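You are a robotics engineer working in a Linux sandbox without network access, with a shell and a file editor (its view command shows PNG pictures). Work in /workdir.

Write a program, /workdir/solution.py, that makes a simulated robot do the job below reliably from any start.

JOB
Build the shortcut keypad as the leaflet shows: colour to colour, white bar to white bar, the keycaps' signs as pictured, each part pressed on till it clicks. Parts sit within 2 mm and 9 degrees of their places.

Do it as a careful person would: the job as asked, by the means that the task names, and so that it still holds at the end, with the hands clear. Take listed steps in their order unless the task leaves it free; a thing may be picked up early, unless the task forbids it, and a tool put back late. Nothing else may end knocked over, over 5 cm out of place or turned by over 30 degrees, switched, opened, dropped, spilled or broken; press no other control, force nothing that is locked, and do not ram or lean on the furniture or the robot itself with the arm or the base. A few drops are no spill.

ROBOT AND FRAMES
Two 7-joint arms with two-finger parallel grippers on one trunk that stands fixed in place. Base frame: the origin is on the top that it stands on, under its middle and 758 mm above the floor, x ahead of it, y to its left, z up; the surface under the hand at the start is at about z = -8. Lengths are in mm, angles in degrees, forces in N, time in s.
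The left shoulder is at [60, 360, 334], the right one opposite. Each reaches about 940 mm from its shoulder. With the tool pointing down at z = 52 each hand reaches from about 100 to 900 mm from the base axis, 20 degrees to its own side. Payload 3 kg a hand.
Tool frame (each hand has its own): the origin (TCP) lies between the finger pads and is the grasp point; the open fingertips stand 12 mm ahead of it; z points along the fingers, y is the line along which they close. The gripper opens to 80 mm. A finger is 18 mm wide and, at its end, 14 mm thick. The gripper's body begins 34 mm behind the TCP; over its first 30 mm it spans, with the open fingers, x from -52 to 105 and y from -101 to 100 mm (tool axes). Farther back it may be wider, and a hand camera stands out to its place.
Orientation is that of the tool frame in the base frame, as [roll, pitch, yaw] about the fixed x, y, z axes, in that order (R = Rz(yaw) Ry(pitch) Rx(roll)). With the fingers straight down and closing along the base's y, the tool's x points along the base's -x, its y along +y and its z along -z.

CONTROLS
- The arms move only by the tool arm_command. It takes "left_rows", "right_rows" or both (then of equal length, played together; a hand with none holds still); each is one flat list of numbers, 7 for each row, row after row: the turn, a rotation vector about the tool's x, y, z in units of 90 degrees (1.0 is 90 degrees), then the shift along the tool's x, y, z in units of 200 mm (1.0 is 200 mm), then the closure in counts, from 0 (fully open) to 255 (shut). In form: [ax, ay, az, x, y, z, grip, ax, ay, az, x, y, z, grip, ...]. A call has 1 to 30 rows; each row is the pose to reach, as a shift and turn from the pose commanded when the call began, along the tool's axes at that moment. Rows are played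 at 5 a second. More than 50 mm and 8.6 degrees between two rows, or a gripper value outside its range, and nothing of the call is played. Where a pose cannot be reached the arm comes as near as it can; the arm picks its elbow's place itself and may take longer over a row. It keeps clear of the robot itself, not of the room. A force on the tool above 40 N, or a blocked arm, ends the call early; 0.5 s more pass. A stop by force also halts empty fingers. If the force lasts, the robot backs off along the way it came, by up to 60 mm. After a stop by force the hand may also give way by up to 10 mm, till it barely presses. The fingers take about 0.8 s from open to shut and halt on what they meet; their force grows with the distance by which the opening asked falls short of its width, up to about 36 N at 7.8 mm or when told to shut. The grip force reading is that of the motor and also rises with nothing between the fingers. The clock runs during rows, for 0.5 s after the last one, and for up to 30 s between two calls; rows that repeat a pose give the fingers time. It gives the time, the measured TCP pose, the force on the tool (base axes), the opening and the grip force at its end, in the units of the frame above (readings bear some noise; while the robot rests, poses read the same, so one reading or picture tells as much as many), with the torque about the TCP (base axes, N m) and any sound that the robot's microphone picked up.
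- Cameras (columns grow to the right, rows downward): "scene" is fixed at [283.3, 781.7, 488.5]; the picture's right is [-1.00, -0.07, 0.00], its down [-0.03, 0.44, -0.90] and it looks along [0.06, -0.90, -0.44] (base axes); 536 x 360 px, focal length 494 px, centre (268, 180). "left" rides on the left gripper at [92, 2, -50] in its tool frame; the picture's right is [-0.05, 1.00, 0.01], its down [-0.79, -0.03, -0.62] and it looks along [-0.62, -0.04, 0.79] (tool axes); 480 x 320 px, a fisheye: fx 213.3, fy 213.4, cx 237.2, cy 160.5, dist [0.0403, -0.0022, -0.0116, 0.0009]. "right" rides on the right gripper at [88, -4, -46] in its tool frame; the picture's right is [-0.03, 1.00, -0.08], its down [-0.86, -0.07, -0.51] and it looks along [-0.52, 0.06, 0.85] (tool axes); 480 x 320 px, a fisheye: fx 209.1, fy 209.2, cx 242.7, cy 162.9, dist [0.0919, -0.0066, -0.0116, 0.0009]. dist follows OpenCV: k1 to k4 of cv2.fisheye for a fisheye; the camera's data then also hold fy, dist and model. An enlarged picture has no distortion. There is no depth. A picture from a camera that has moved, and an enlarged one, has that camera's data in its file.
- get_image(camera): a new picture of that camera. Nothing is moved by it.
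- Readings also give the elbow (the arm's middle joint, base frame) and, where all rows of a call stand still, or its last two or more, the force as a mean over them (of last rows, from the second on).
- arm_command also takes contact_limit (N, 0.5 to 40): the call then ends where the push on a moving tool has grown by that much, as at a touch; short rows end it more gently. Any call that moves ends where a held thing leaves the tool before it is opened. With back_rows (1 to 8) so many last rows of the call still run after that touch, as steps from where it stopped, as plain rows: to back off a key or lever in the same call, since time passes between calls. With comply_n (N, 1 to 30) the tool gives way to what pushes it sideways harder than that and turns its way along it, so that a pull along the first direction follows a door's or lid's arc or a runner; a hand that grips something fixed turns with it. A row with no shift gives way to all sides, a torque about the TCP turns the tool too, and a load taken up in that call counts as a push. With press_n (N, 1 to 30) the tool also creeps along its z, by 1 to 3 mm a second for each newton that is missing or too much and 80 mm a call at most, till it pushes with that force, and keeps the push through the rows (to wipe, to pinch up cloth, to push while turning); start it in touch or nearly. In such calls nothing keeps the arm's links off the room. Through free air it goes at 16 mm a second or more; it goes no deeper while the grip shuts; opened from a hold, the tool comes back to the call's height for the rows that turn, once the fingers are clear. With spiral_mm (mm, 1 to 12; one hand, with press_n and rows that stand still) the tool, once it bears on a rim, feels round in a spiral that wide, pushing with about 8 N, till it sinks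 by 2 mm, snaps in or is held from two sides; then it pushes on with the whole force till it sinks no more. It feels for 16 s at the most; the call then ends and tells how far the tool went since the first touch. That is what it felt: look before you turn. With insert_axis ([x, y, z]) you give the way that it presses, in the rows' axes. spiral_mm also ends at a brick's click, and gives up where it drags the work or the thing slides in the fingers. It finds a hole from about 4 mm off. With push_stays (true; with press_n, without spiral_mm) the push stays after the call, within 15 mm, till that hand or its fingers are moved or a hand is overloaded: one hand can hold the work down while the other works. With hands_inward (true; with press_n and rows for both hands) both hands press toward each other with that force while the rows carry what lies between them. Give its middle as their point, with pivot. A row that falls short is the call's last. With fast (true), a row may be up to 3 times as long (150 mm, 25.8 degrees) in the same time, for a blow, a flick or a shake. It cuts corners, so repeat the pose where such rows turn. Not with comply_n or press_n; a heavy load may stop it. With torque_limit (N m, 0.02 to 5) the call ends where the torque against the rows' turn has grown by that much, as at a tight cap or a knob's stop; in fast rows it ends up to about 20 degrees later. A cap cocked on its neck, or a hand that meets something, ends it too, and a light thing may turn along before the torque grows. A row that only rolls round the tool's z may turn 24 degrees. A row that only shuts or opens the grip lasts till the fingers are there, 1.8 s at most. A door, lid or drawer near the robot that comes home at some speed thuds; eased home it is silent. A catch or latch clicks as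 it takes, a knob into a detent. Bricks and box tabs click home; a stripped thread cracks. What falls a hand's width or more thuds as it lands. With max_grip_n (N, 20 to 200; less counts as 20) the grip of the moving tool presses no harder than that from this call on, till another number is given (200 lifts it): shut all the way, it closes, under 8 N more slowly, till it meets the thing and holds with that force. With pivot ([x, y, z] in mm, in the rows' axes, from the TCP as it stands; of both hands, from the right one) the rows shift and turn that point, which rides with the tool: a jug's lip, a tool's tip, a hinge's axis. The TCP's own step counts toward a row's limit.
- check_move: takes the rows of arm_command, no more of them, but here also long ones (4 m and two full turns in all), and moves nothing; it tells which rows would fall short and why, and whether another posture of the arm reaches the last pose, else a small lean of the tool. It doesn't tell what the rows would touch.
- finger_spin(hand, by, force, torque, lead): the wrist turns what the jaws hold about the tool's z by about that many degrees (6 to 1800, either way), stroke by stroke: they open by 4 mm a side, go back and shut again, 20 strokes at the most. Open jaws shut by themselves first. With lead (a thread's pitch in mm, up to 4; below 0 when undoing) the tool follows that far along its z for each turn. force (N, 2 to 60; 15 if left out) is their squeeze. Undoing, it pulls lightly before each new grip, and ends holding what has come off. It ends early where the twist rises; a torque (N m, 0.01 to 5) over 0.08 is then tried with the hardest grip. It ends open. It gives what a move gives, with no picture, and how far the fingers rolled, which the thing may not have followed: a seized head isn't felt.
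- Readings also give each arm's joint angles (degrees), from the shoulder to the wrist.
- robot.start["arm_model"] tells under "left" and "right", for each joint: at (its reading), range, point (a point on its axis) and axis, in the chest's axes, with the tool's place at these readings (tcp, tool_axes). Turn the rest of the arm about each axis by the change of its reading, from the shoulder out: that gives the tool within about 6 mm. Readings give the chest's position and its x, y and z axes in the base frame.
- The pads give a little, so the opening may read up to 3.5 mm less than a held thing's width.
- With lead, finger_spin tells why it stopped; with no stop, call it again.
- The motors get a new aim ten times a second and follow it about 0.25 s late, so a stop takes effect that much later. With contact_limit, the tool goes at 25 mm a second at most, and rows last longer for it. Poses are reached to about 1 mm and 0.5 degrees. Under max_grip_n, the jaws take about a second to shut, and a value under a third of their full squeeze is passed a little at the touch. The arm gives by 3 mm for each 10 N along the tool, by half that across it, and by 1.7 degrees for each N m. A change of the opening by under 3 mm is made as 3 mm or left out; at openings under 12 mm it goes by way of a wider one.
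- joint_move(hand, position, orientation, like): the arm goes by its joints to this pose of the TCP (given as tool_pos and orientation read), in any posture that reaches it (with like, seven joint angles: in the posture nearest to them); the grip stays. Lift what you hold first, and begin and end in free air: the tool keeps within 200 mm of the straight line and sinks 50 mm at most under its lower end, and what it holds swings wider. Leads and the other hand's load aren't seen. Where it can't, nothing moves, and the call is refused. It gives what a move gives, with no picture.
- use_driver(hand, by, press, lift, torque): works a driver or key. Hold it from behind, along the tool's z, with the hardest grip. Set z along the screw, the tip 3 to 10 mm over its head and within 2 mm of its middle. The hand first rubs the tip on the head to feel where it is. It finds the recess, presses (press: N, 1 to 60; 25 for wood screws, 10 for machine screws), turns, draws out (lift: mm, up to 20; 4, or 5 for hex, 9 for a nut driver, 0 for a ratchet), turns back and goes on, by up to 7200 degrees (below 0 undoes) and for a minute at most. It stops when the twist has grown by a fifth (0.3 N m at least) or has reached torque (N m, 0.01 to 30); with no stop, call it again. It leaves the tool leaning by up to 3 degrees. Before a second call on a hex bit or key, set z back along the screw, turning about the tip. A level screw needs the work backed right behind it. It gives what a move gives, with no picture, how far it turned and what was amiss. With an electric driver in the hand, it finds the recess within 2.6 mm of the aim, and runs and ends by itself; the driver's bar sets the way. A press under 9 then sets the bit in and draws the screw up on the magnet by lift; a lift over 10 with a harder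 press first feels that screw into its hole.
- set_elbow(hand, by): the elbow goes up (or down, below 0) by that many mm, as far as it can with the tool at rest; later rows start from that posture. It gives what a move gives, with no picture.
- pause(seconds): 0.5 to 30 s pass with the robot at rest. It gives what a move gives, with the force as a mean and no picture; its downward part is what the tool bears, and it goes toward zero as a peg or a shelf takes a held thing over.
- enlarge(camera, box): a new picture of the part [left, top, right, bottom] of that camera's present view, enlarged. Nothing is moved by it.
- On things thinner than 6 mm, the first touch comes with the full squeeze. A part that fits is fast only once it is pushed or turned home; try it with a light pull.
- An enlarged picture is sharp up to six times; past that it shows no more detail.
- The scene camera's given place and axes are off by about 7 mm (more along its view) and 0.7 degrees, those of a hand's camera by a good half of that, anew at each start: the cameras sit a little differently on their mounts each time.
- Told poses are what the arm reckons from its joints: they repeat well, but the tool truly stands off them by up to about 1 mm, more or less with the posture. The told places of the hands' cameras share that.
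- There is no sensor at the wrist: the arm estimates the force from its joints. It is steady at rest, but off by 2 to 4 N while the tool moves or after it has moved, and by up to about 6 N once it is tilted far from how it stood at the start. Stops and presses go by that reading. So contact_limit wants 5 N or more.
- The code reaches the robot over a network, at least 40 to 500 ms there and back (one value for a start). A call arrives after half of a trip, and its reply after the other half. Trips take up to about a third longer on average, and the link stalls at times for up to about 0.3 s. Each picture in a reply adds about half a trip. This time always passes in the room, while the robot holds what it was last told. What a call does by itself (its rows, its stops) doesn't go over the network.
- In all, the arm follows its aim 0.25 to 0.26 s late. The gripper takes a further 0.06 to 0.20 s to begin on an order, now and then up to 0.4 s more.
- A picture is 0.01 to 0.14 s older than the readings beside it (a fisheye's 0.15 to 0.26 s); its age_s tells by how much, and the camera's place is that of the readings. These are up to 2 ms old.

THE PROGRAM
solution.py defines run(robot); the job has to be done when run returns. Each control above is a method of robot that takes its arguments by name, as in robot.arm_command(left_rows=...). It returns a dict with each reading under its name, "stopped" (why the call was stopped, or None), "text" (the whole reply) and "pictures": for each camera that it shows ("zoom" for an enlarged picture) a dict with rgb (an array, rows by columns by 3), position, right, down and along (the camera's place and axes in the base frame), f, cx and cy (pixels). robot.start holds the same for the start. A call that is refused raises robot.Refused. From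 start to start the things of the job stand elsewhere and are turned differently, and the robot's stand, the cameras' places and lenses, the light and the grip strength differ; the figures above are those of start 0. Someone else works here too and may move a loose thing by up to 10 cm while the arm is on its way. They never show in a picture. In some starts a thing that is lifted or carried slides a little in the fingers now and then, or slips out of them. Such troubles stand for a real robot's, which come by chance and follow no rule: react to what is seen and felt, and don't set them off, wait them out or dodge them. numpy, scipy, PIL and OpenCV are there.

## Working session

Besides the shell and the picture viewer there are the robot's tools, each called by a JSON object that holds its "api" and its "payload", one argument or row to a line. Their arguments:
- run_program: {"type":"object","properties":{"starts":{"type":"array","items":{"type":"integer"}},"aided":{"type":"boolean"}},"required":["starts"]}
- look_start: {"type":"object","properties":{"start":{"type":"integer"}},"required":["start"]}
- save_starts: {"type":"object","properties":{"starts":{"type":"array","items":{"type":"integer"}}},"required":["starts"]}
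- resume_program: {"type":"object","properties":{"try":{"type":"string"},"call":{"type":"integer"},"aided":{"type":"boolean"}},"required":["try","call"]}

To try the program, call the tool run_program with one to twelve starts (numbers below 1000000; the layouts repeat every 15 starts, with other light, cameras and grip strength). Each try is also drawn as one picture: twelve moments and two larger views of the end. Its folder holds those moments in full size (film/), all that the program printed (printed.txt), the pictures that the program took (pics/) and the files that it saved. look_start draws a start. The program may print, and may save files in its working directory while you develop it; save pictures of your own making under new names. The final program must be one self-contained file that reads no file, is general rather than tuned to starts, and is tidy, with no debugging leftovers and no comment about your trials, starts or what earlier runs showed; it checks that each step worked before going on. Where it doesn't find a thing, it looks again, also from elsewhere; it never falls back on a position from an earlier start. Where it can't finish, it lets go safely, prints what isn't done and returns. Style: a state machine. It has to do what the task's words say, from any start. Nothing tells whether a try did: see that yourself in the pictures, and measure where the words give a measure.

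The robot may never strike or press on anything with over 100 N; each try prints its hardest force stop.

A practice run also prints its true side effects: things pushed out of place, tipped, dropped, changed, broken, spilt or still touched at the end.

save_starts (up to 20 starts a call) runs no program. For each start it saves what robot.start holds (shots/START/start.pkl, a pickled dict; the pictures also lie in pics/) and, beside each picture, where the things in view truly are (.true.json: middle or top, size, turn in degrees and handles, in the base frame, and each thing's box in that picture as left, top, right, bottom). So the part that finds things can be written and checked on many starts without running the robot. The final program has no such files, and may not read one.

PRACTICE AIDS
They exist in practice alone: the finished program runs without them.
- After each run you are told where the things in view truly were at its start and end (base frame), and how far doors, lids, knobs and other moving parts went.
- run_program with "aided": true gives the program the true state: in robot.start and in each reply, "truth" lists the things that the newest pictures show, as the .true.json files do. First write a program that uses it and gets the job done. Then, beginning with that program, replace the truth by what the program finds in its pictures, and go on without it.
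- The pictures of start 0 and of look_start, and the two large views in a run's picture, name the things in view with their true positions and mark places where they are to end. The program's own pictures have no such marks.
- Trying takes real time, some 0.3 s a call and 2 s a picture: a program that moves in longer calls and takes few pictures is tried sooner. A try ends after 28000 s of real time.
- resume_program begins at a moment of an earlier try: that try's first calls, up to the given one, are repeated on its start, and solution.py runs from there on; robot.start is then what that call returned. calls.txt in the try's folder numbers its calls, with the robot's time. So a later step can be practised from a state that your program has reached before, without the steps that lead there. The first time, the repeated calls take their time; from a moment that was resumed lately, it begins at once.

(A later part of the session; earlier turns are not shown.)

{"api": "run_program", "payload": {
  "starts": [17]
}}

```text
start 17: the program ran to its end; ended at 303 s after 244 calls; force stops 0; side effects: none; picture: runs/014_start17/film.png
truly, at the start (base frame, mm): keypad case middle [318.0, 139.0, 8.0], turned 113.0 degrees; red key switch middle [266.0, -127.0, 23.0], turned 80.0 degrees; red keycap middle [347.0, -78.0, 21.0], turned -24.0 degrees; green key switch middle [348.0, -38.0, 23.0], turned 23.0 degrees; green keycap middle [240.0, -27.0, 21.0], turned 101.0 degrees; yellow key switch middle [285.0, 1.0, 23.0], turned 1.0 degrees; yellow keycap middle [288.0, -159.0, 21.0], turned -83.0 degrees; blue key switch middle [241.0, 17.0, 23.0], turned 83.0 degrees; blue keycap middle [250.0, -71.0, 21.0], turned 130.0 degrees; orange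 key switch middle [348.0, 5.0, 23.0], turned -41.0 degrees; orange keycap middle [230.0, -125.0, 21.0], turned -90.0 degrees; purple key switch middle [285.0, -50.0, 23.0], turned -157.0 degrees; purple keycap middle [297.0, -94.0, 21.0], turned 147.0 degrees; volume knob middle [325.0, -134.0, 23.0], turned -13.0 degrees; volume knob middle [231.0, -161.0, 23.0], turned -87.0 degrees; display middle [332.0, -177.0, 22.0], turned 86.0 degrees
truly, at the end (base frame, mm): keypad case middle [317.0, 135.0, 8.0], turned 112.0 degrees; red key switch middle [265.0, -127.0, 23.0], turned 80.0 degrees; red keycap middle [347.0, -78.0, 21.0], turned -24.0 degrees; green key switch middle [348.0, -38.0, 23.0], turned 23.0 degrees; green keycap middle [240.0, -27.0, 21.0], turned 101.0 degrees; yellow key switch middle [285.0, 1.0, 23.0], turned 1.0 degrees; yellow keycap middle [288.0, -159.0, 21.0], turned -83.0 degrees; blue key switch middle [241.0, 17.0, 23.0], turned 83.0 degrees; blue keycap middle [250.0, -71.0, 21.0], turned 130.0 degrees; orange key switch middle [348.0, 5.0, 23.0], turned -41.0 degrees; orange keycap middle [230.0, -125.0, 21.0], turned -90.0 degrees; purple key switch middle [285.0, -50.0, 23.0], turned -157.0 degrees; purple keycap middle [296.0, -94.0, 21.0], turned 147.0 degrees; volume knob middle [325.0, -134.0, 23.0], turned -13.0 degrees; volume knob middle [231.0, -161.0, 23.0], turned -87.0 degrees; display middle [285.0, 100.0, 13.0], turned 112.0 degrees
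[95] Setback in check: the display is not on its seat
[110] Setback in approach: the display is not where it was
[124] Setback in approach: the display is not where it was
[156] Setback in carry: the case is not where it was
[185] Setback in carry: the case is not where it was
[214] Setback in carry: the case is not where it was
[240] Setback in carry: the case is not where it was
[244] Not fitted: display, yellow switch, green switch, red switch, purple switch, orange switch, blue switch, yellow keycap, green keycap, red keycap, purple keycap, orange keycap, blue keycap, knob, knob
['calibrate', 'survey', 'push:display', 'survey', 'survey', 'survey', 'set_down:display', 'find_case', 'set_down:display', 'find_case', 'set_down:display', 'find_case'] pics 82 real 260
```

```bash
cd /workdir && ls && cat mk.sh && cat dev.py && wc -l src/* && ls runs/014_start17 | head -100
```

```text
__pycache__
cal13.npy
cal13.pkl
dev.py
exp1.py
exp2.py
lib0.py
m1.py
m2.py
meas.py
meas_case.py
mk.sh
mont.py
off.py
pics
pm.py
rect.py
runs
shots
solution.py
src
start0
survey.py
t1.py
t2.py
t3.py
tab.py
v
views13.pkl
#!/bin/sh
cd /workdir; if [ "$1" = final ]; then cat src/[a-z]_*.py > solution.py; else cat src/[a-z]_*.py dev.py $1 > solution.py; fi; python -m py_compile solution.py && wc -l solution.py


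# ======== development tail
import time as _time, pickle as _pickle, sys as _sys
np.set_printoptions(precision=2,suppress=True,linewidth=200)
_G=dict(n=0,pic=0,call=0,log=[],state='',clock=0,t0=_time.time(),brief=[])
_LOG=open('log.txt','w')
def _p(*a): _LOG.write(' '.join(str(x) for x in a)+'\n'); _LOG.flush()
_print=print
def print(*a): _p('!!',*a); _print(f"[{_G['call']}]",*a)
def _show(p): return f'{p[:3,3]}{turn_of(p).round(1)}'
def _overlay(view,shape,pose,blockers,tag):
    im=cv2.convertScaleAbs(view.rgb[...,::-1].copy(),alpha=min(2.5,100/view.rgb.mean()))
    o=Outline(view,shape,pose,blockers); o.snap(max(2,.4*o.px_per_mm))
    e=abs(((o.pixels-o.targets)*o.normals).sum(1))
    for u,f,k in zip(o.pixels,o.found,e): cv2.circle(im,(int(u[0]*16),int(u[1]*16)),20 if o.px_per_mm>4 else 10,(0,255,0) if f and k<max(.7,.17*o.px_per_mm) else (255,0,255),-1,cv2.LINE_AA,4)
    cv2.imwrite(f"o{view.id:03d}_{_G['state']}_{tag.replace(' ','_')}.jpg",im)
def _wrap(cls,name):
    def deco(f):
        old=getattr(cls,name)
        def new(self,*a,**k): return f(old,self,*a,**k)
        new.__name__=name; setattr(cls,name,new)
    return deco
@_wrap(View,'__init__')
def _(old,self,picture,*a):
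    old(self,picture,*a); _G['pic']+=1; self.id=_G['pic']
    _G.setdefault('views',{})[self.id]=dict(pic={k:v for k,v in picture.items() if k!='rgb'},gap=self.gap,told=self.mount.told,true=self.mount.true)
def _rec(self,view,thing,guess,r,what):
    _p(f'   {what} v{view.id} {thing.name} q={r[1]:.2f}',_show(r[0]),'d',_show(inv(guess)@r[0]))
    _G['log'].append(dict(state=_G['state'],view=view.id,name=thing.name,pose=r[0],q=r[1],size=self.size,level=self.level,case=self.case.pose))
    if _G['state']!='survey': _overlay(view,thing.shape,self.seen(view,r[0]),self.blockers(view,thing),thing.name)
@_wrap(Bench,'find')
def _(old,self,view,thing,guesses,*a,**k):
    _G['in']=1
    try: r=old(self,view,thing,guesses,*a,**k)
    finally: _G['in']=0
    _rec(self,view,thing,guesses[0],r,'find'); return r
@_wrap(Bench,'settle')
def _(old,self,view,thing,guess,*a,**k):
    r=old(self,view,thing,guess,*a,**k)
    if not _G.get('in'): _rec(self,view,thing,guess,r,'settle')
    return r
@_wrap(Bench,'stand_off')
def _(old,self,*a):
    r=old(self,*a); _p('   STAND',a[1].name,np.array(r)); return r
@_wrap(Bench,'calibrate')
def _(old,self,mount,s):
    old(self,mount,s); _p('   CAL',len(s),_show(inv(mount.told)@mount.true),self.size,self.level)
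for _n in 'park choose scout map_room find_case calibrate survey prepare approach grip carry align press check push set_down recover finish examine'.split():
    if hasattr(Job,_n):
        @_wrap(Job,_n)
        def _(old,self,_n=_n):
            _G['state']=_n; pl=self.plan
            if _n!='choose': _p(f"== {_n} call {_G['call']} t={_G['clock']:.0f} real={_time.time()-_G['t0']:.0f} {self.arm.side} {pl.part.name if pl else ''}")
            if _n=='prepare':
                t=pl.part.pose@pl.grasp
                _p(f'   PLAN cost {pl.cost:.1f} {pl.arm.side} yaw {pl.yaw} rest {None if pl.rest is None else _show(pl.rest)} twist {pl.arm.twist(t):.0f} radius {pl.arm.radius(t[:3,3]):.0f} hand {self.planner.hand_room(t):.0f} fingers',np.array(self.planner.finger_room(pl.part,pl.part.pose,pl.grasp)))
            if _n in('push','set_down','find_case','survey','calibrate','examine'): _G['brief'].append(_n+(':'+pl.part.name if pl and _n in('push','set_down') else ''))
            r=old(self)
            if _n=='map_room': np.save('room.npy',self.bench.room)
            if _n=='survey':
                for p in self.bench.parts: _p('   PART',p.name,p.found,_show(p.pose))
            return r
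class _Spy:
    def __init__(s,robot): s._r=robot; s.start=robot.start; s.Refused=robot.Refused
    def __getattr__(s,n):
        def f(**k):
            _G['call']+=1; r=getattr(s._r,n)(**k); _G['clock']=r.get('clock',_G['clock'])
            if n=='arm_command':
                side='left' if 'left_rows' in k else 'right'; o={a:b for a,b in k.items() if 'rows' not in a and a!='insert_axis'}
                extra=[l for l in r['text'].split('\n') if not l.startswith(('left','right','chest','clock'))]
                _p(f"      #{_G['call']} {len(k[side+'_rows'])//7}r",o or '',r[side+'_tool_pos'],'F',r[side+'_wrist_force'],'gap',r[side+'_finger_gap'],extra or '')
            elif n=='check_move' and 'short' in r['text']: _p('      check:',r['text'][:200])
            return r
        return f
def run(robot):
    try: Job(_Spy(robot)).run()
    finally:
        _pickle.dump(dict(log=_G['log'],views=_G.get('views')),open('fits.pkl','wb')); _print(_G['brief'],'pics',_G['pic'],'real',round(_time.time()-_G['t0']))
   83 src/a_geom.py
   74 src/b_shape.py
  105 src/c_kit.py
  206 src/d_fit.py
  101 src/e_spot.py
  150 src/f_arm.py
  116 src/g_bench.py
  150 src/h_plan.py
  417 src/i_job.py
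 1402 total
calls.txt
film
film.png
fits.pkl
log.txt
o004_scout_case.jpg
o009_calibrate_case.jpg
o010_calibrate_case.jpg
o011_calibrate_case.jpg
o012_calibrate_case.jpg
o013_calibrate_case.jpg
o028_approach_display.jpg
o029_approach_display.jpg
o030_carry_case.jpg
o031_carry_display.jpg
o032_align_case.jpg
o033_align_display.jpg
o034_check_case.jpg
o035_check_display.jpg
o036_check_case.jpg
o037_check_display.jpg
o046_approach_display.jpg
o054_approach_display.jpg
o065_approach_display.jpg
o066_approach_display.jpg
o067_carry_case.jpg
o069_find_case_case.jpg
o070_approach_display.jpg
o071_approach_display.jpg
o072_carry_case.jpg
o074_find_case_case.jpg
o075_approach_display.jpg
o076_approach_display.jpg
o077_carry_case.jpg
o079_find_case_case.jpg
o080_approach_display.jpg
o081_approach_display.jpg
o082_carry_case.jpg
pics
printed.txt
room.npy
solution.py
```

```bash
cd /workdir && cat src/a_geom.py src/b_shape.py src/c_kit.py
```

```text
import itertools
from collections import namedtuple

import cv2
import numpy as np
from numpy.lib.stride_tricks import sliding_window_view
from scipy.ndimage import gaussian_filter1d
from scipy.optimize import least_squares, linear_sum_assignment
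from scipy.spatial import ConvexHull, cKDTree
from scipy.spatial.transform import Rotation


# ---------------------------------------------------------------- geometry

inv = np.linalg.inv
norm = np.linalg.norm


def unit(v):
    v = np.asarray(v, float)
    return v / np.maximum(np.linalg.norm(v, axis=-1, keepdims=True), 1e-9)


def wrap(angle, period=360.0):
    return (angle + period / 2) % period - period / 2


def frame(shift=(0, 0, 0), turn=(0, 0, 0)):
    """A 4 x 4 pose from a shift (mm) and a rotation vector (degrees)."""
    pose = np.eye(4)
    pose[:3, :3] = cv2.Rodrigues(np.radians(np.asarray(turn, float)))[0]
    pose[:3, 3] = shift
    return pose


def upright(position, yaw):
    return frame(position, (0, 0, yaw))


def scaled(size):
    return np.diag([size, size, size, 1.0])


def apply(pose, points):
    return np.asarray(points, float) @ pose[:3, :3].T + pose[:3, 3]


def turn_of(pose):
    return Rotation.from_matrix(pose[:3, :3]).as_rotvec(degrees=True)


def yaw_of(pose):
    return np.degrees(np.arctan2(pose[1, 0] - pose[0, 1], pose[0, 0] + pose[1, 1]))


def tilt_of(pose):
    return np.degrees(np.arccos(np.clip(pose[2, 2], -1, 1)))


def bearing(v):
    return np.degrees(np.arctan2(v[1], v[0]))


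def raised(pose, by):
    return frame((0, 0, by)) @ pose


def at_height(pose, z):
    return raised(pose, z - pose[2, 3])


def spun(pose, yaw):
    return pose @ upright((0, 0, 0), yaw)


def alike(first, second, distance, angle):
    step = inv(first) @ second
    return norm(step[:3, 3]) <= distance and np.trace(step[:3, :3]) >= 1 + 2 * np.cos(np.radians(angle))


def around(point, radius):
    return point + radius * np.vstack([np.eye(3), -np.eye(3)])


# ---------------------------------------------------------------- edge models

PAINT = {"red": (190, 52, 48), "green": (55, 160, 75), "yellow": (210, 170, 42),
         "blue": (45, 90, 200), "orange": (215, 103, 47), "purple": (118, 68, 180),
         "white": (235, 235, 235), "dark": (65, 68, 75), "black": (30, 30, 32)}


def contrast(inside, outside=None):
    """Direction, in log colour, of the step into a paint from another (or from any dull one)."""
    step = np.log(np.add(PAINT[inside], 20.0))
    return unit(step - (np.log(np.add(PAINT[outside], 20.0)) if outside else step.mean()))


def oblong(width, depth, z, x=0.0, y=0.0):
    return np.array([[x + a * width / 2, y + b * depth / 2, z]
                     for a, b in ((-1, -1), (1, -1), (1, 1), (-1, 1))])


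def disc(radius, z, x=0.0, y=0.0, sides=32):
    a = np.arange(sides) * 2 * np.pi / sides
    return np.c_[x + radius * np.cos(a), y + radius * np.sin(a), np.full(sides, z)]


def cross(span, stroke, z):
    arm = np.array([[stroke, -stroke, 0], [span, -stroke, 0], [span, stroke, 0]]) / 2
    return np.vstack([apply(upright((0, 0, z), a), arm) for a in (0, 90, 180, 270)])


class Shape:
    """Points along a thing's edges, and the convex solids that can hide edges."""

    def __init__(self, spacing):
        self.spacing = spacing
        self.tints = [None]
        self.solids = []
        self.corners = np.zeros((0, 3))
        self.table = np.zeros((0, 18))

    def edge(self, a, b, inward, faces, tint, rounding=0.0, crease=True):
        if tint not in self.tints:
            self.tints.append(tint)
        a, b = np.asarray(a, float), np.asarray(b, float)
        count = max(1, int(norm(b - a) / self.spacing))
        rest = np.r_[unit(b - a), unit(inward), faces[0], faces[1], self.tints.index(tint), rounding, crease]
        rows = [np.r_[a + (b - a) * (k + 1) / (count + 1), rest] for k in range(count)]
        self.table = np.vstack([self.table, rows])

    def mark(self, corners, tint=None):
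        """A flat marking; its corners run anticlockwise as seen from outside."""
        following = np.roll(corners, -1, axis=0)
        face = unit(np.cross(corners, following).sum(0))
        for a, b in zip(corners, following):
            self.edge(a, b, np.cross(face, b - a), (face, face), tint)

    def solid(self, rings, tint=None, rounding=0.0, creases=False, edges=True):
        """A convex body through level rings of corners, lowest first."""
        corners = np.vstack(rings)
        self.corners = np.vstack([self.corners, corners])
        walls = np.unique(ConvexHull(corners).equations.round(5), axis=0)
        self.solids.append(walls)
        if not edges:
            return
        middle, n = corners.mean(0), len(rings[0])
        faces = [unit(np.cross(np.roll(low, -1, axis=0) - low, high - low)) for low, high in zip(rings, rings[1:])]
        faces = [np.tile([0, 0, -1.0], (n, 1))] + faces + [np.tile([0, 0, 1.0], (n, 1))]
        for k, ring in enumerate(rings):
            for i in range(n):
                a, b = ring[i], ring[(i + 1) % n]
                self.edge(a, b, middle - a, (faces[k][i], faces[k + 1][i]), tint, rounding, creases)
                if k:
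                    self.edge(rings[k - 1][i], a, middle - a, (faces[k][i - 1], faces[k][i]),
                              tint, rounding, creases and n == 4)



# ---------------------------------------------------------------- the kit
# Sizes are nominal (mm); the kit's true size is measured. The case's frame lies in its printed marks, on the
# green socket, with x toward the knobs. A part's frame lies in its foot and is parallel to it once the part sits.

SOCKETS = {"yellow": (31.0, 0.0), "green": (0.0, 0.0), "red": (-31.0, 0.0),
           "purple": (31.0, -40.68), "orange": (0.0, -40.68), "blue": (-31.0, -40.68)}
SLOT = (0.0, 39.6)
SHAFTS = ((72.66, 25.18), (72.66, -31.01))
MARKS = oblong(92, 114, 0, 0, 1)
CASE_TOP = oblong(144.9, 119.6, -0.3, 21.4, -4.09)
CASE_RIM = np.vstack([*np.linspace(CASE_TOP, np.roll(CASE_TOP, 1, 0), 30), *(disc(3, 12, *xy, 8) for xy in SHAFTS)])


def case_shape():
    shape = Shape(3.1)
    for colour, (x, y) in SOCKETS.items():
        shape.mark(oblong(22.75, 22.75, 0, x, y), (colour, "dark"))
        shape.mark(oblong(17.93, 17.93, 0, x, y), ("dark", colour))
        shape.mark(oblong(8.8, 2.8, 0, x, y + 14.05), ("white", "dark"))
    shape.mark(oblong(15.6, 2.8, 0, 0, 52.79), ("white", "dark"))
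    shape.solid([CASE_TOP - (0, 0, 20), CASE_TOP], edges=False)
    for x, y in SHAFTS:
        shape.solid([disc(3.2, z, x, y, 8) for z in (-0.3, 12.56)], edges=False)
    return shape


def switch_shape(colour):
    shape = Shape(1.37)
    shape.solid([oblong(15.19, 15.19, 4.7), oblong(15.19, 15.19, 9.71), oblong(11.95, 11.95, 11.29)], (colour,))
    shape.solid([oblong(5.88, 5.88, 11.29), oblong(5.88, 5.88, 14.26), oblong(4.44, 4.44, 14.94)], creases=True)
    shape.solid([oblong(13.59, 13.59, z) for z in (0, 4.7)], edges=False)
    shape.mark(oblong(11.95, 11.95, 11.29))
    shape.mark(cross(3.81, 0.91, 15.1), ("black", colour))
    shape.mark(oblong(8.76, 2.4, 11.45, 0, 4.64), ("white", colour))
    shape.mark(apply(frame((0, 7.7, 7.42), (-90, 0, 0)), oblong(8.9, 3.55, 0)), ("white", colour))
    return shape


def cap_shape(colour):
    shape, z = Shape(1.27), 11.24
    shape.solid([oblong(16.13, 16.13, 0.5), oblong(13.08, 13.08, 10.5)], (colour,), 0.5)
    signs = {"red": [oblong(5.89, 5.89, z)], "green": [np.array([[-2.11, -2.93, z], [2.77, 0, z], [-2.11, 2.93, z]])],
             "yellow": [oblong(2.0, 6.27, z, x) for x in (-1.93, 1.93)], "blue": [oblong(7.8, 1.98, z)],
             "orange": [cross(7.8, 1.98, z)], "purple": [disc(3.2, z, sides=20)]}
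    for sign in signs[colour]:
        shape.mark(sign, ("white", colour))
    return shape


def knob_shape():
    shape = Shape(1.5)
    shape.solid([disc(10.2, 0), disc(10.2, 14.71), disc(9.37, 15.52)], creases=True)
    return shape


def display_shape():
    shape = Shape(1.63)
    shape.solid([oblong(39.47, 18.33, z) for z in (6.77, 13.93)], None, 0.5, True)
    shape.solid([oblong(23.0, 5.6, z) for z in (0, 6.3)], edges=False)
    shape.mark(oblong(15.52, 2.77, 14.8, 0, 6.98), ("white", "dark"))
    shape.mark(oblong(34.92, 12.21, 14.8, 0, -1.73))
    return shape


def finger_shape(gap):
    shape = Shape(1.0)
    for side in (-1, 1):
        pad = [oblong(20, 15, z, 0, side * (gap / 2 + 7)) for z in (12.5, -6)]
        shape.solid(pad, edges=False)
        shape.solid([pad[1], oblong(26, 24, -36, 0, side * (gap / 2 + 30))], edges=False)
    return shape


class Thing:
    """Something with an edge model; pose is where it was last seen, found whether that still holds."""

    def __init__(self, name, shape):
        self.name, self.shape = name, shape
        self.extent = np.ptp(shape.corners, axis=0)
        self.middle = shape.corners.min(0) + self.extent / 2
        self.pose = None
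        self.found = False


class Part(Thing):
    """seat: its foot's place in the case's frame; period: the turn after which it looks the same;
    hold: the fingertips' height over its foot; travel: how far it goes in from the first possible touch."""

    def __init__(self, kind, colour, shape, seat, period, hold, travel):
        super().__init__(f"{colour} {kind}" if colour else kind, shape)
        self.kind, self.colour = kind, colour
        self.seat, self.period, self.hold, self.travel = np.array(seat), period, hold, travel
        self.round = period < 90
        self.seated = False


def leaflet_steps():
    """The parts in the leaflet's order: display, switches and keycaps row by row, knobs."""
    periods = {"green": 360, "yellow": 180, "blue": 180}
    return ([Part("display", None, display_shape(), (*SLOT, -6.1), 360, 7.6, 5.8)]
            + [Part("switch", c, switch_shape(c), (*xy, -4.9), 360, 5.9, 4.6) for c, xy in SOCKETS.items()]
            + [Part("keycap", c, cap_shape(c), (*xy, 6.6), periods.get(c, 90), 0.4, 3.5) for c, xy in SOCKETS.items()]
            + [Part("knob", None, knob_shape(), (*xy, 1.6), 30, 3.0, 11.0) for xy in SHAFTS])
```

```bash
cd /workdir && cat src/d_fit.py src/e_spot.py
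```

```text
# ---------------------------------------------------------------- pictures and model fitting

def camera_pose(picture):
    left, _, right = np.linalg.svd(np.array([picture["right"], picture["down"], picture["along"]], float).T)
    pose = frame(picture["position"])
    pose[:3, :3] = left @ right
    return pose


class Mount:
    """Where a hand's camera sits on the tool: as told, and as calibrated."""

    def __init__(self, told):
        self.told = told
        self.true = told.copy()
        self.calibrated = False


class View:
    """An enlarged, and so undistorted, picture of a hand's camera."""

    def __init__(self, picture, mount, gap):
        self.rgb = np.ascontiguousarray(picture["rgb"], np.uint8)
        self.f = picture["f"]
        self.centre = np.array([picture["cx"], picture["cy"]]) - 0.5
        self.size = np.array(self.rgb.shape[1::-1])
        self.mount, self.gap = mount, gap
        self.tool = camera_pose(picture) @ inv(mount.told)
        self.log = np.log(self.rgb.astype(np.float32) + np.float32(6 + 0.15 * self.rgb.mean()))

    @property
    def camera(self):
        return self.tool @ self.mount.true

    def pixels(self, local):
        return local[..., :2] / np.maximum(local[..., 2:], 1.0) * self.f + self.centre

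    def project(self, points):
        return self.pixels(apply(inv(self.camera), points))

    def on_level(self, pixels, z):
        """Where the rays through these pixels meet the height z."""
        flat = (np.asarray(pixels, float) - self.centre) / self.f
        camera = self.camera
        rays = np.concatenate([flat, np.ones_like(flat[..., :1])], -1) @ camera[:3, :3].T
        return camera[:3, 3] + rays * (z - camera[2, 3]) / np.minimum(rays[..., 2:], -1e-3)

    def shows(self, pixels, margin=3):
        return ((pixels > margin) & (pixels < self.size - 1 - margin)).all(-1)


def hidden(points, eye, solids):
    """Which points lie behind one of the convex solids, seen from the eye."""
    behind = np.zeros(len(points), bool)
    for walls in solids:
        start = points @ walls[:, :3].T + walls[:, 3] + 0.1
        rise = walls[:, :3] @ eye + walls[:, 3] + 0.1 - start
        meets = -start / np.where(abs(rise) < 1e-9, 1e-9, rise)
        behind |= np.where(rise < 0, meets, 0).max(1, initial=0) < np.where(rise >= 0, meets, 1).min(1, initial=1)
    return behind


class Outline:
    """The edge points of a shape that a view shows; poses are in the camera's frame."""

    def __init__(self, view, shape, pose, blockers=()):
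        table, eye = shape.table, inv(pose)[:3, 3]
        sight = unit(eye - table[:, :3])
        first, second = (table[:, 9:12] * sight).sum(1) > 0.03, (table[:, 12:15] * sight).sum(1) > 0.03
        keep = (first != second) | (first & (table[:, 17] > 0))
        keep[keep] = ~hidden(table[keep, :3], eye, shape.solids)
        for other, other_pose in blockers:
            back = inv(other_pose)
            keep[keep] = ~hidden(apply(back @ pose, table[keep, :3]), back[:3, 3], other.solids)
        self.unhidden = int(keep.sum())
        keep[keep] = view.shows(view.pixels(apply(pose, table[keep, :3])))
        table, sight, rim = table[keep], sight[keep], (first != second)[keep]
        across = unit(np.cross(table[:, 3:6], sight))
        across *= np.sign((across * table[:, 6:9]).sum(1))[:, None]
        bulge = np.where(rim[:, None], -across, unit(table[:, 9:12] + table[:, 12:15]))
        self.view = view
        self.points = table[:, :3] + bulge * table[:, 16:17]
        self.tint = table[:, 15].astype(int)
        self.tints = shape.tints
        self.pixels = self.at(pose)
        along = unit(view.pixels(apply(pose, self.points + 0.1 * table[:, 3:6])) - self.pixels)
        normals = along[:, ::-1] * (1, -1)
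        inward = view.pixels(apply(pose, self.points + 0.1 * across)) - self.pixels
        self.normals = normals * np.sign((normals * inward).sum(1))[:, None]
        depth = apply(pose, self.points)[:, 2].mean() if len(table) else pose[2, 3]
        self.px_per_mm = view.f / max(depth, 20.0)

    def at(self, pose):
        return self.view.pixels(apply(pose, self.points))

    def snap(self, reach):
        """Looks across each edge, up to reach pixels, for the picture's own edge."""
        if not len(self.points):
            self.targets, self.found = self.pixels, np.zeros(0, bool)
            return
        steps = np.arange(-np.ceil(reach) - 4, np.ceil(reach) + 4.1, 0.5)
        along = self.normals[:, ::-1] * (1, -1)
        profile = 0
        for side in np.linspace(-1, 1, 7) * np.clip(0.4 * self.px_per_mm, 1, 4):
            grid = ((self.pixels + side * along)[:, None] + steps[:, None] * self.normals[:, None]).astype(np.float32)
            profile = profile + cv2.remap(self.view.log, grid, None, cv2.INTER_LINEAR, borderMode=cv2.BORDER_REPLICATE)
        slope = gaussian_filter1d(profile, 2.0, axis=1, order=1) * (2 / 7)
        wanted = np.array([contrast(*t) if t else np.zeros(3) for t in self.tints])[self.tint]
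        strength = np.where(self.tint[:, None] > 0, (slope * wanted[:, None]).sum(2), norm(slope, axis=2))
        middle, inner = strength[:, 1:-1], steps[1:-1]
        peaks = (middle >= strength[:, :-2]) & (middle >= strength[:, 2:]) & (abs(inner) <= reach)
        merit = peaks * np.maximum(middle, 0) ** 0.7 * np.exp(-0.7 * (inner / reach) ** 2)
        k, rows = merit.argmax(1) + 1, np.arange(len(merit))
        before, top, after = strength[rows, k - 1], strength[rows, k], strength[rows, k + 1]
        offset = steps[k] + 0.25 * np.clip((before - after) / np.minimum(before - 2 * top + after, -1e-9), -1, 1)
        self.targets = self.pixels + offset[:, None] * self.normals
        self.found = peaks[rows, k - 1] & (top > 0.025)

    def errors(self, pose):
        return ((self.at(pose) - self.targets) * self.normals).sum(1)[self.found]

    def agreement(self, pose):
        """The share of the edge points that lie on an edge of the picture."""
        close = abs(self.errors(pose)) < max(0.7, 0.17 * self.px_per_mm)
        return close.sum() / max(len(self.points), 12)


def refine(terms, poses_of, start, spread, reaches=(1.0, 0.6, 0.4, 0.4), centre=None):
    """Moves the parameters till the shapes' edges lie on the pictures' edges.

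    terms: (view, shape, blockers); poses_of(parameters) gives each term's pose in its camera's frame;
    spread: how far each parameter is expected to lie from centre (zero if left out).
    Gives the parameters and each term's agreement.
    """
    x, spread = np.array(start, float), np.asarray(spread, float)
    centre = np.zeros(len(x)) if centre is None else centre
    for reach in reaches:
        outlines = [Outline(view, shape, pose, blockers) for (view, shape, blockers), pose in zip(terms, poses_of(x))]
        noise, tolerance = [], []
        for outline in outlines:
            pixels = max(reach * outline.px_per_mm, 1.5 + reach)
            outline.snap(pixels)
            noise += [max(0.7, 0.12 * outline.px_per_mm)] * outline.found.sum()
            tolerance += [pixels / 4] * outline.found.sum()

        def errors(at):
            return np.concatenate([outline.errors(pose) for outline, pose in zip(outlines, poses_of(at))])

        now = errors(x)
        slopes = np.array([(errors(x + 1e-3 * step) - now) / 1e-3 for step in np.eye(len(x))]).T
        change = np.zeros(len(x))
        for _ in range(6):
            weight = 1 / (1 + ((now + slopes @ change) / tolerance) ** 2) ** 2 / np.square(noise)
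            change = -np.linalg.solve(slopes.T * weight @ slopes + np.diag(spread ** -2),
                                      slopes.T @ (weight * now) + (x - centre) / spread ** 2)
        x += change
    return x, [outline.agreement(pose) for outline, pose in zip(outlines, poses_of(x))]


def edge_maps(image, tints):
    """For each tint and each of 16 directions, how much of an edge each pixel has (0 to 1)."""
    image = cv2.GaussianBlur(image, (0, 0), 0.7)
    gx, gy = cv2.Sobel(image, cv2.CV_32F, 1, 0, scale=0.125), cv2.Sobel(image, cv2.CV_32F, 0, 1, scale=0.125)
    maps = np.zeros((len(tints), 16) + image.shape[:2], np.float32)
    for i, tint in enumerate(tints):
        wanted = contrast(*tint).astype(np.float32) if tint else None
        dx, dy = (gx @ wanted, gy @ wanted) if tint else (gx, gy)
        slopes = [dx * float(np.cos(k * np.pi / 8)) + dy * float(np.sin(k * np.pi / 8)) for k in range(8)]
        slopes = slopes + [-s for s in slopes] if tint else [norm(s, axis=2) for s in slopes] * 2
        for k in range(16):
            excess = np.maximum(slopes[k] - abs(slopes[(k + 4) % 16]), 0)
            maps[i, k] = excess / (excess + 0.08)
    return maps


def search(view, shape, guesses, reach, grain, blockers=()):
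    """Slides each guessed pose (camera frame) over the picture, up to reach mm in steps of grain mm.

    Gives (score, index of the guess, shift in pixels), best first.
    """
    outlines = [Outline(view, shape, guess, blockers) for guess in guesses]
    seen = [outline for outline in outlines if len(outline.points) >= 8]
    if not seen:
        return []
    shrink = max(1.0, grain * seen[0].px_per_mm)
    half = int(np.ceil(reach * seen[0].px_per_mm / shrink))
    every = np.vstack([outline.pixels for outline in seen])
    corner = every.min(0) - (half + 2) * shrink
    extent = np.ceil((every.max(0) - corner) / shrink).astype(int) + half + 3
    warp = np.array([[shrink, 0, corner[0]], [0, shrink, corner[1]]])
    image = cv2.warpAffine(cv2.GaussianBlur(view.log, (0, 0), 0.4 * shrink), warp, (int(extent[0]), int(extent[1])),
                           flags=cv2.INTER_LINEAR | cv2.WARP_INVERSE_MAP, borderMode=cv2.BORDER_REPLICATE)
    windows = sliding_window_view(edge_maps(image, shape.tints), (2 * half + 1,) * 2, axis=(2, 3))
    results = []
    for index, outline in enumerate(outlines):
        if len(outline.points) < 8:
            continue
        some = np.unique(np.linspace(0, len(outline.points) - 1, 160).astype(int))
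        cell = np.rint((outline.pixels[some] - corner) / shrink).astype(int) - half
        way = np.rint(bearing(outline.normals[some].T) / 22.5).astype(int) % 16
        votes = windows[outline.tint[some], way, cell[:, 1], cell[:, 0]].mean(0)
        row, column = np.unravel_index(votes.argmax(), votes.shape)
        results.append((float(votes[row, column]), index, (np.array([column, row]) - half) * shrink))
    return sorted(results, key=lambda result: -result[0])



# ---------------------------------------------------------------- spotting things from far

CHROMA = unit([[2, -1, -1], [0, 1, -1]]).T.astype(np.float32)


def chroma_of(colour):
    return 0.8 * np.log(np.add(PAINT[colour], 20.0)) @ CHROMA


def blurred(image, sigma):
    return cv2.GaussianBlur(image, (0, 0), sigma)


class TopView:
    """A view redrawn as seen from straight above, true to size at the height z."""

    GRAIN = 2.0

    def __init__(self, view, z):
        middle = view.on_level(view.size / 2, z)[:2]
        corners = view.on_level(view.size * oblong(1, 1, 0, 0.5, 0.5)[:, :2], z)[:, :2].clip(middle - 350, middle + 350)
        x, y = np.meshgrid(*(np.arange(low, high, self.GRAIN) for low, high in zip(corners.min(0), corners.max(0))))
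        self.places = np.dstack([x, y, np.full_like(x, z)])
        pixels = view.project(self.places).astype(np.float32)
        smooth = blurred(view.log, 0.4 * self.GRAIN * view.f / (view.camera[2, 3] - z))
        self.log = cv2.remap(smooth, pixels, None, cv2.INTER_LINEAR, borderMode=cv2.BORDER_REPLICATE)
        self.chroma = self.log @ CHROMA - np.median(view.log @ CHROMA, axis=(0, 1)).clip(-0.12, 0.08)
        self.valid = view.shows(pixels)

    def moved(self, image, offset):
        """At each place, what the image holds this far (mm) from it."""
        warp = np.c_[np.eye(2), -np.rint(offset[:2] / self.GRAIN)]
        return cv2.warpAffine(image, warp, image.shape[1::-1], flags=cv2.INTER_NEAREST, borderMode=cv2.BORDER_REPLICATE)

    def peaks(self, score, least):
        score = (score * self.valid).astype(np.float32)
        return list(zip(*np.nonzero((score >= cv2.dilate(score, np.ones((15, 15)))) & (score > least))))

    def cases(self):
        """(score, pose) wherever the six colours lie as on the case."""
        wanted = np.array([unit(chroma_of(colour)) for colour in SOCKETS])
        wanted = ((wanted - wanted.mean(0)) / norm(wanted - wanted.mean(0))).astype(np.float32)
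        chroma, yaws, scores = blurred(self.chroma, 6 / self.GRAIN), range(0, 360, 5), []
        for yaw in yaws:
            seen = np.array([self.moved(chroma, apply(upright((0, 0, 0), yaw), (*xy, 0))) for xy in SOCKETS.values()])
            seen -= seen.mean(0)
            scores.append(np.einsum("kijc,kc->ij", seen, wanted) / np.sqrt(np.einsum("kijc,kijc->ij", seen, seen) + 0.02))
        best, which = np.max(scores, 0), np.argmax(scores, 0)
        return [(best[at], upright(self.places[at], yaws[which[at]])) for at in self.peaks(best, 0.55)]

    def parts(self, part):
        """(score, pose) wherever a patch of the part's colour and size stands out."""
        chroma = blurred(self.chroma, 3 / self.GRAIN)
        log = blurred(self.log - 0.85 * self.log.mean(2, keepdims=True), 2.5 / self.GRAIN)
        if part.colour:
            paint = chroma_of(part.colour)
            likeness = np.exp(-(chroma @ (unit(paint)[::-1] * (1, -1)) / 0.17) ** 2)
            likeness *= np.clip(chroma @ paint / (0.8 * paint @ paint), 0, 1) ** 2
        else:
            likeness = np.exp(-(norm(chroma - (-0.03, -0.06), axis=2) / 0.2) ** 2)
        steps = [norm(self.moved(log, offset) - log, axis=2) for offset in disc(part.extent[0] / 2 + 6, 0, sides=12)]
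        apart = np.sort(steps, axis=0)[:8].mean(0)
        score = likeness * apart / (apart + 0.25)
        return [(score[at], frame(self.places[at])) for at in self.peaks(score, 0.08)]


def stereo_points(views):
    """Points on the edges of whatever stands about, by matching views from different places."""
    greys, masks = [], []
    for view in views:
        grey = blurred(view.log.mean(2), 0.8)
        greys.append(grey - blurred(grey, 3))
        mask = np.ones(grey.shape, np.uint8)
        corners = view.pixels(apply(inv(view.mount.true), finger_shape(view.gap).corners))
        for finger in np.split(corners.clip(-5000, 5000).astype(np.int32), 2):
            cv2.fillConvexPoly(mask, cv2.convexHull(finger), 0)
        masks.append(cv2.erode(mask, np.ones((15, 15))))
    clouds = []
    for view, grey, mask in zip(views, greys, masks):
        texture, eye = blurred(grey ** 2, 2.5), view.camera[2, 3]
        heights = eye - 1 / np.linspace(1 / (eye + 50), 1 / (0.35 * eye), 200)
        square, costs = view.size / 2 + oblong(100, 100, 0)[:, :2], []
        for z in heights:
            misfits = []
            for other, other_grey, other_mask in zip(views, greys, masks):
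                if other is not view:
                    warp = cv2.getPerspectiveTransform(np.float32(other.project(view.on_level(square, z))), np.float32(square))
                    seen = cv2.warpPerspective(np.where(other_mask, other_grey, 3), warp, grey.shape[::-1], borderValue=3)
                    misfits.append(np.minimum(blurred((seen - grey) ** 2, 2.5) / (texture + 1e-6), 1))
            costs.append(np.uint8(255 * (np.sum(misfits, 0) - np.max(misfits, 0)) / (len(misfits) - 1)))
        rows, columns = np.nonzero((mask > 0) & (texture > 0.007 ** 2))
        costs = np.array([cost[rows, columns] for cost in costs]).T
        best = costs.argmin(1)
        rival = np.where(abs(np.arange(len(heights)) - best[:, None]) > 4, costs, 255).min(1)
        sure = (costs.min(1) < 64) & (costs.min(1) < 0.4 * rival)
        clouds.append(view.on_level(np.c_[columns, rows][sure], heights[best[sure], None]))
    points = np.vstack(clouds)
    witnesses = sum(cKDTree(cloud).query(points)[0] < 4 for cloud in clouds if len(cloud))
    return np.unique(np.rint(points[witnesses >= 2] / 3), axis=0) * 3
```

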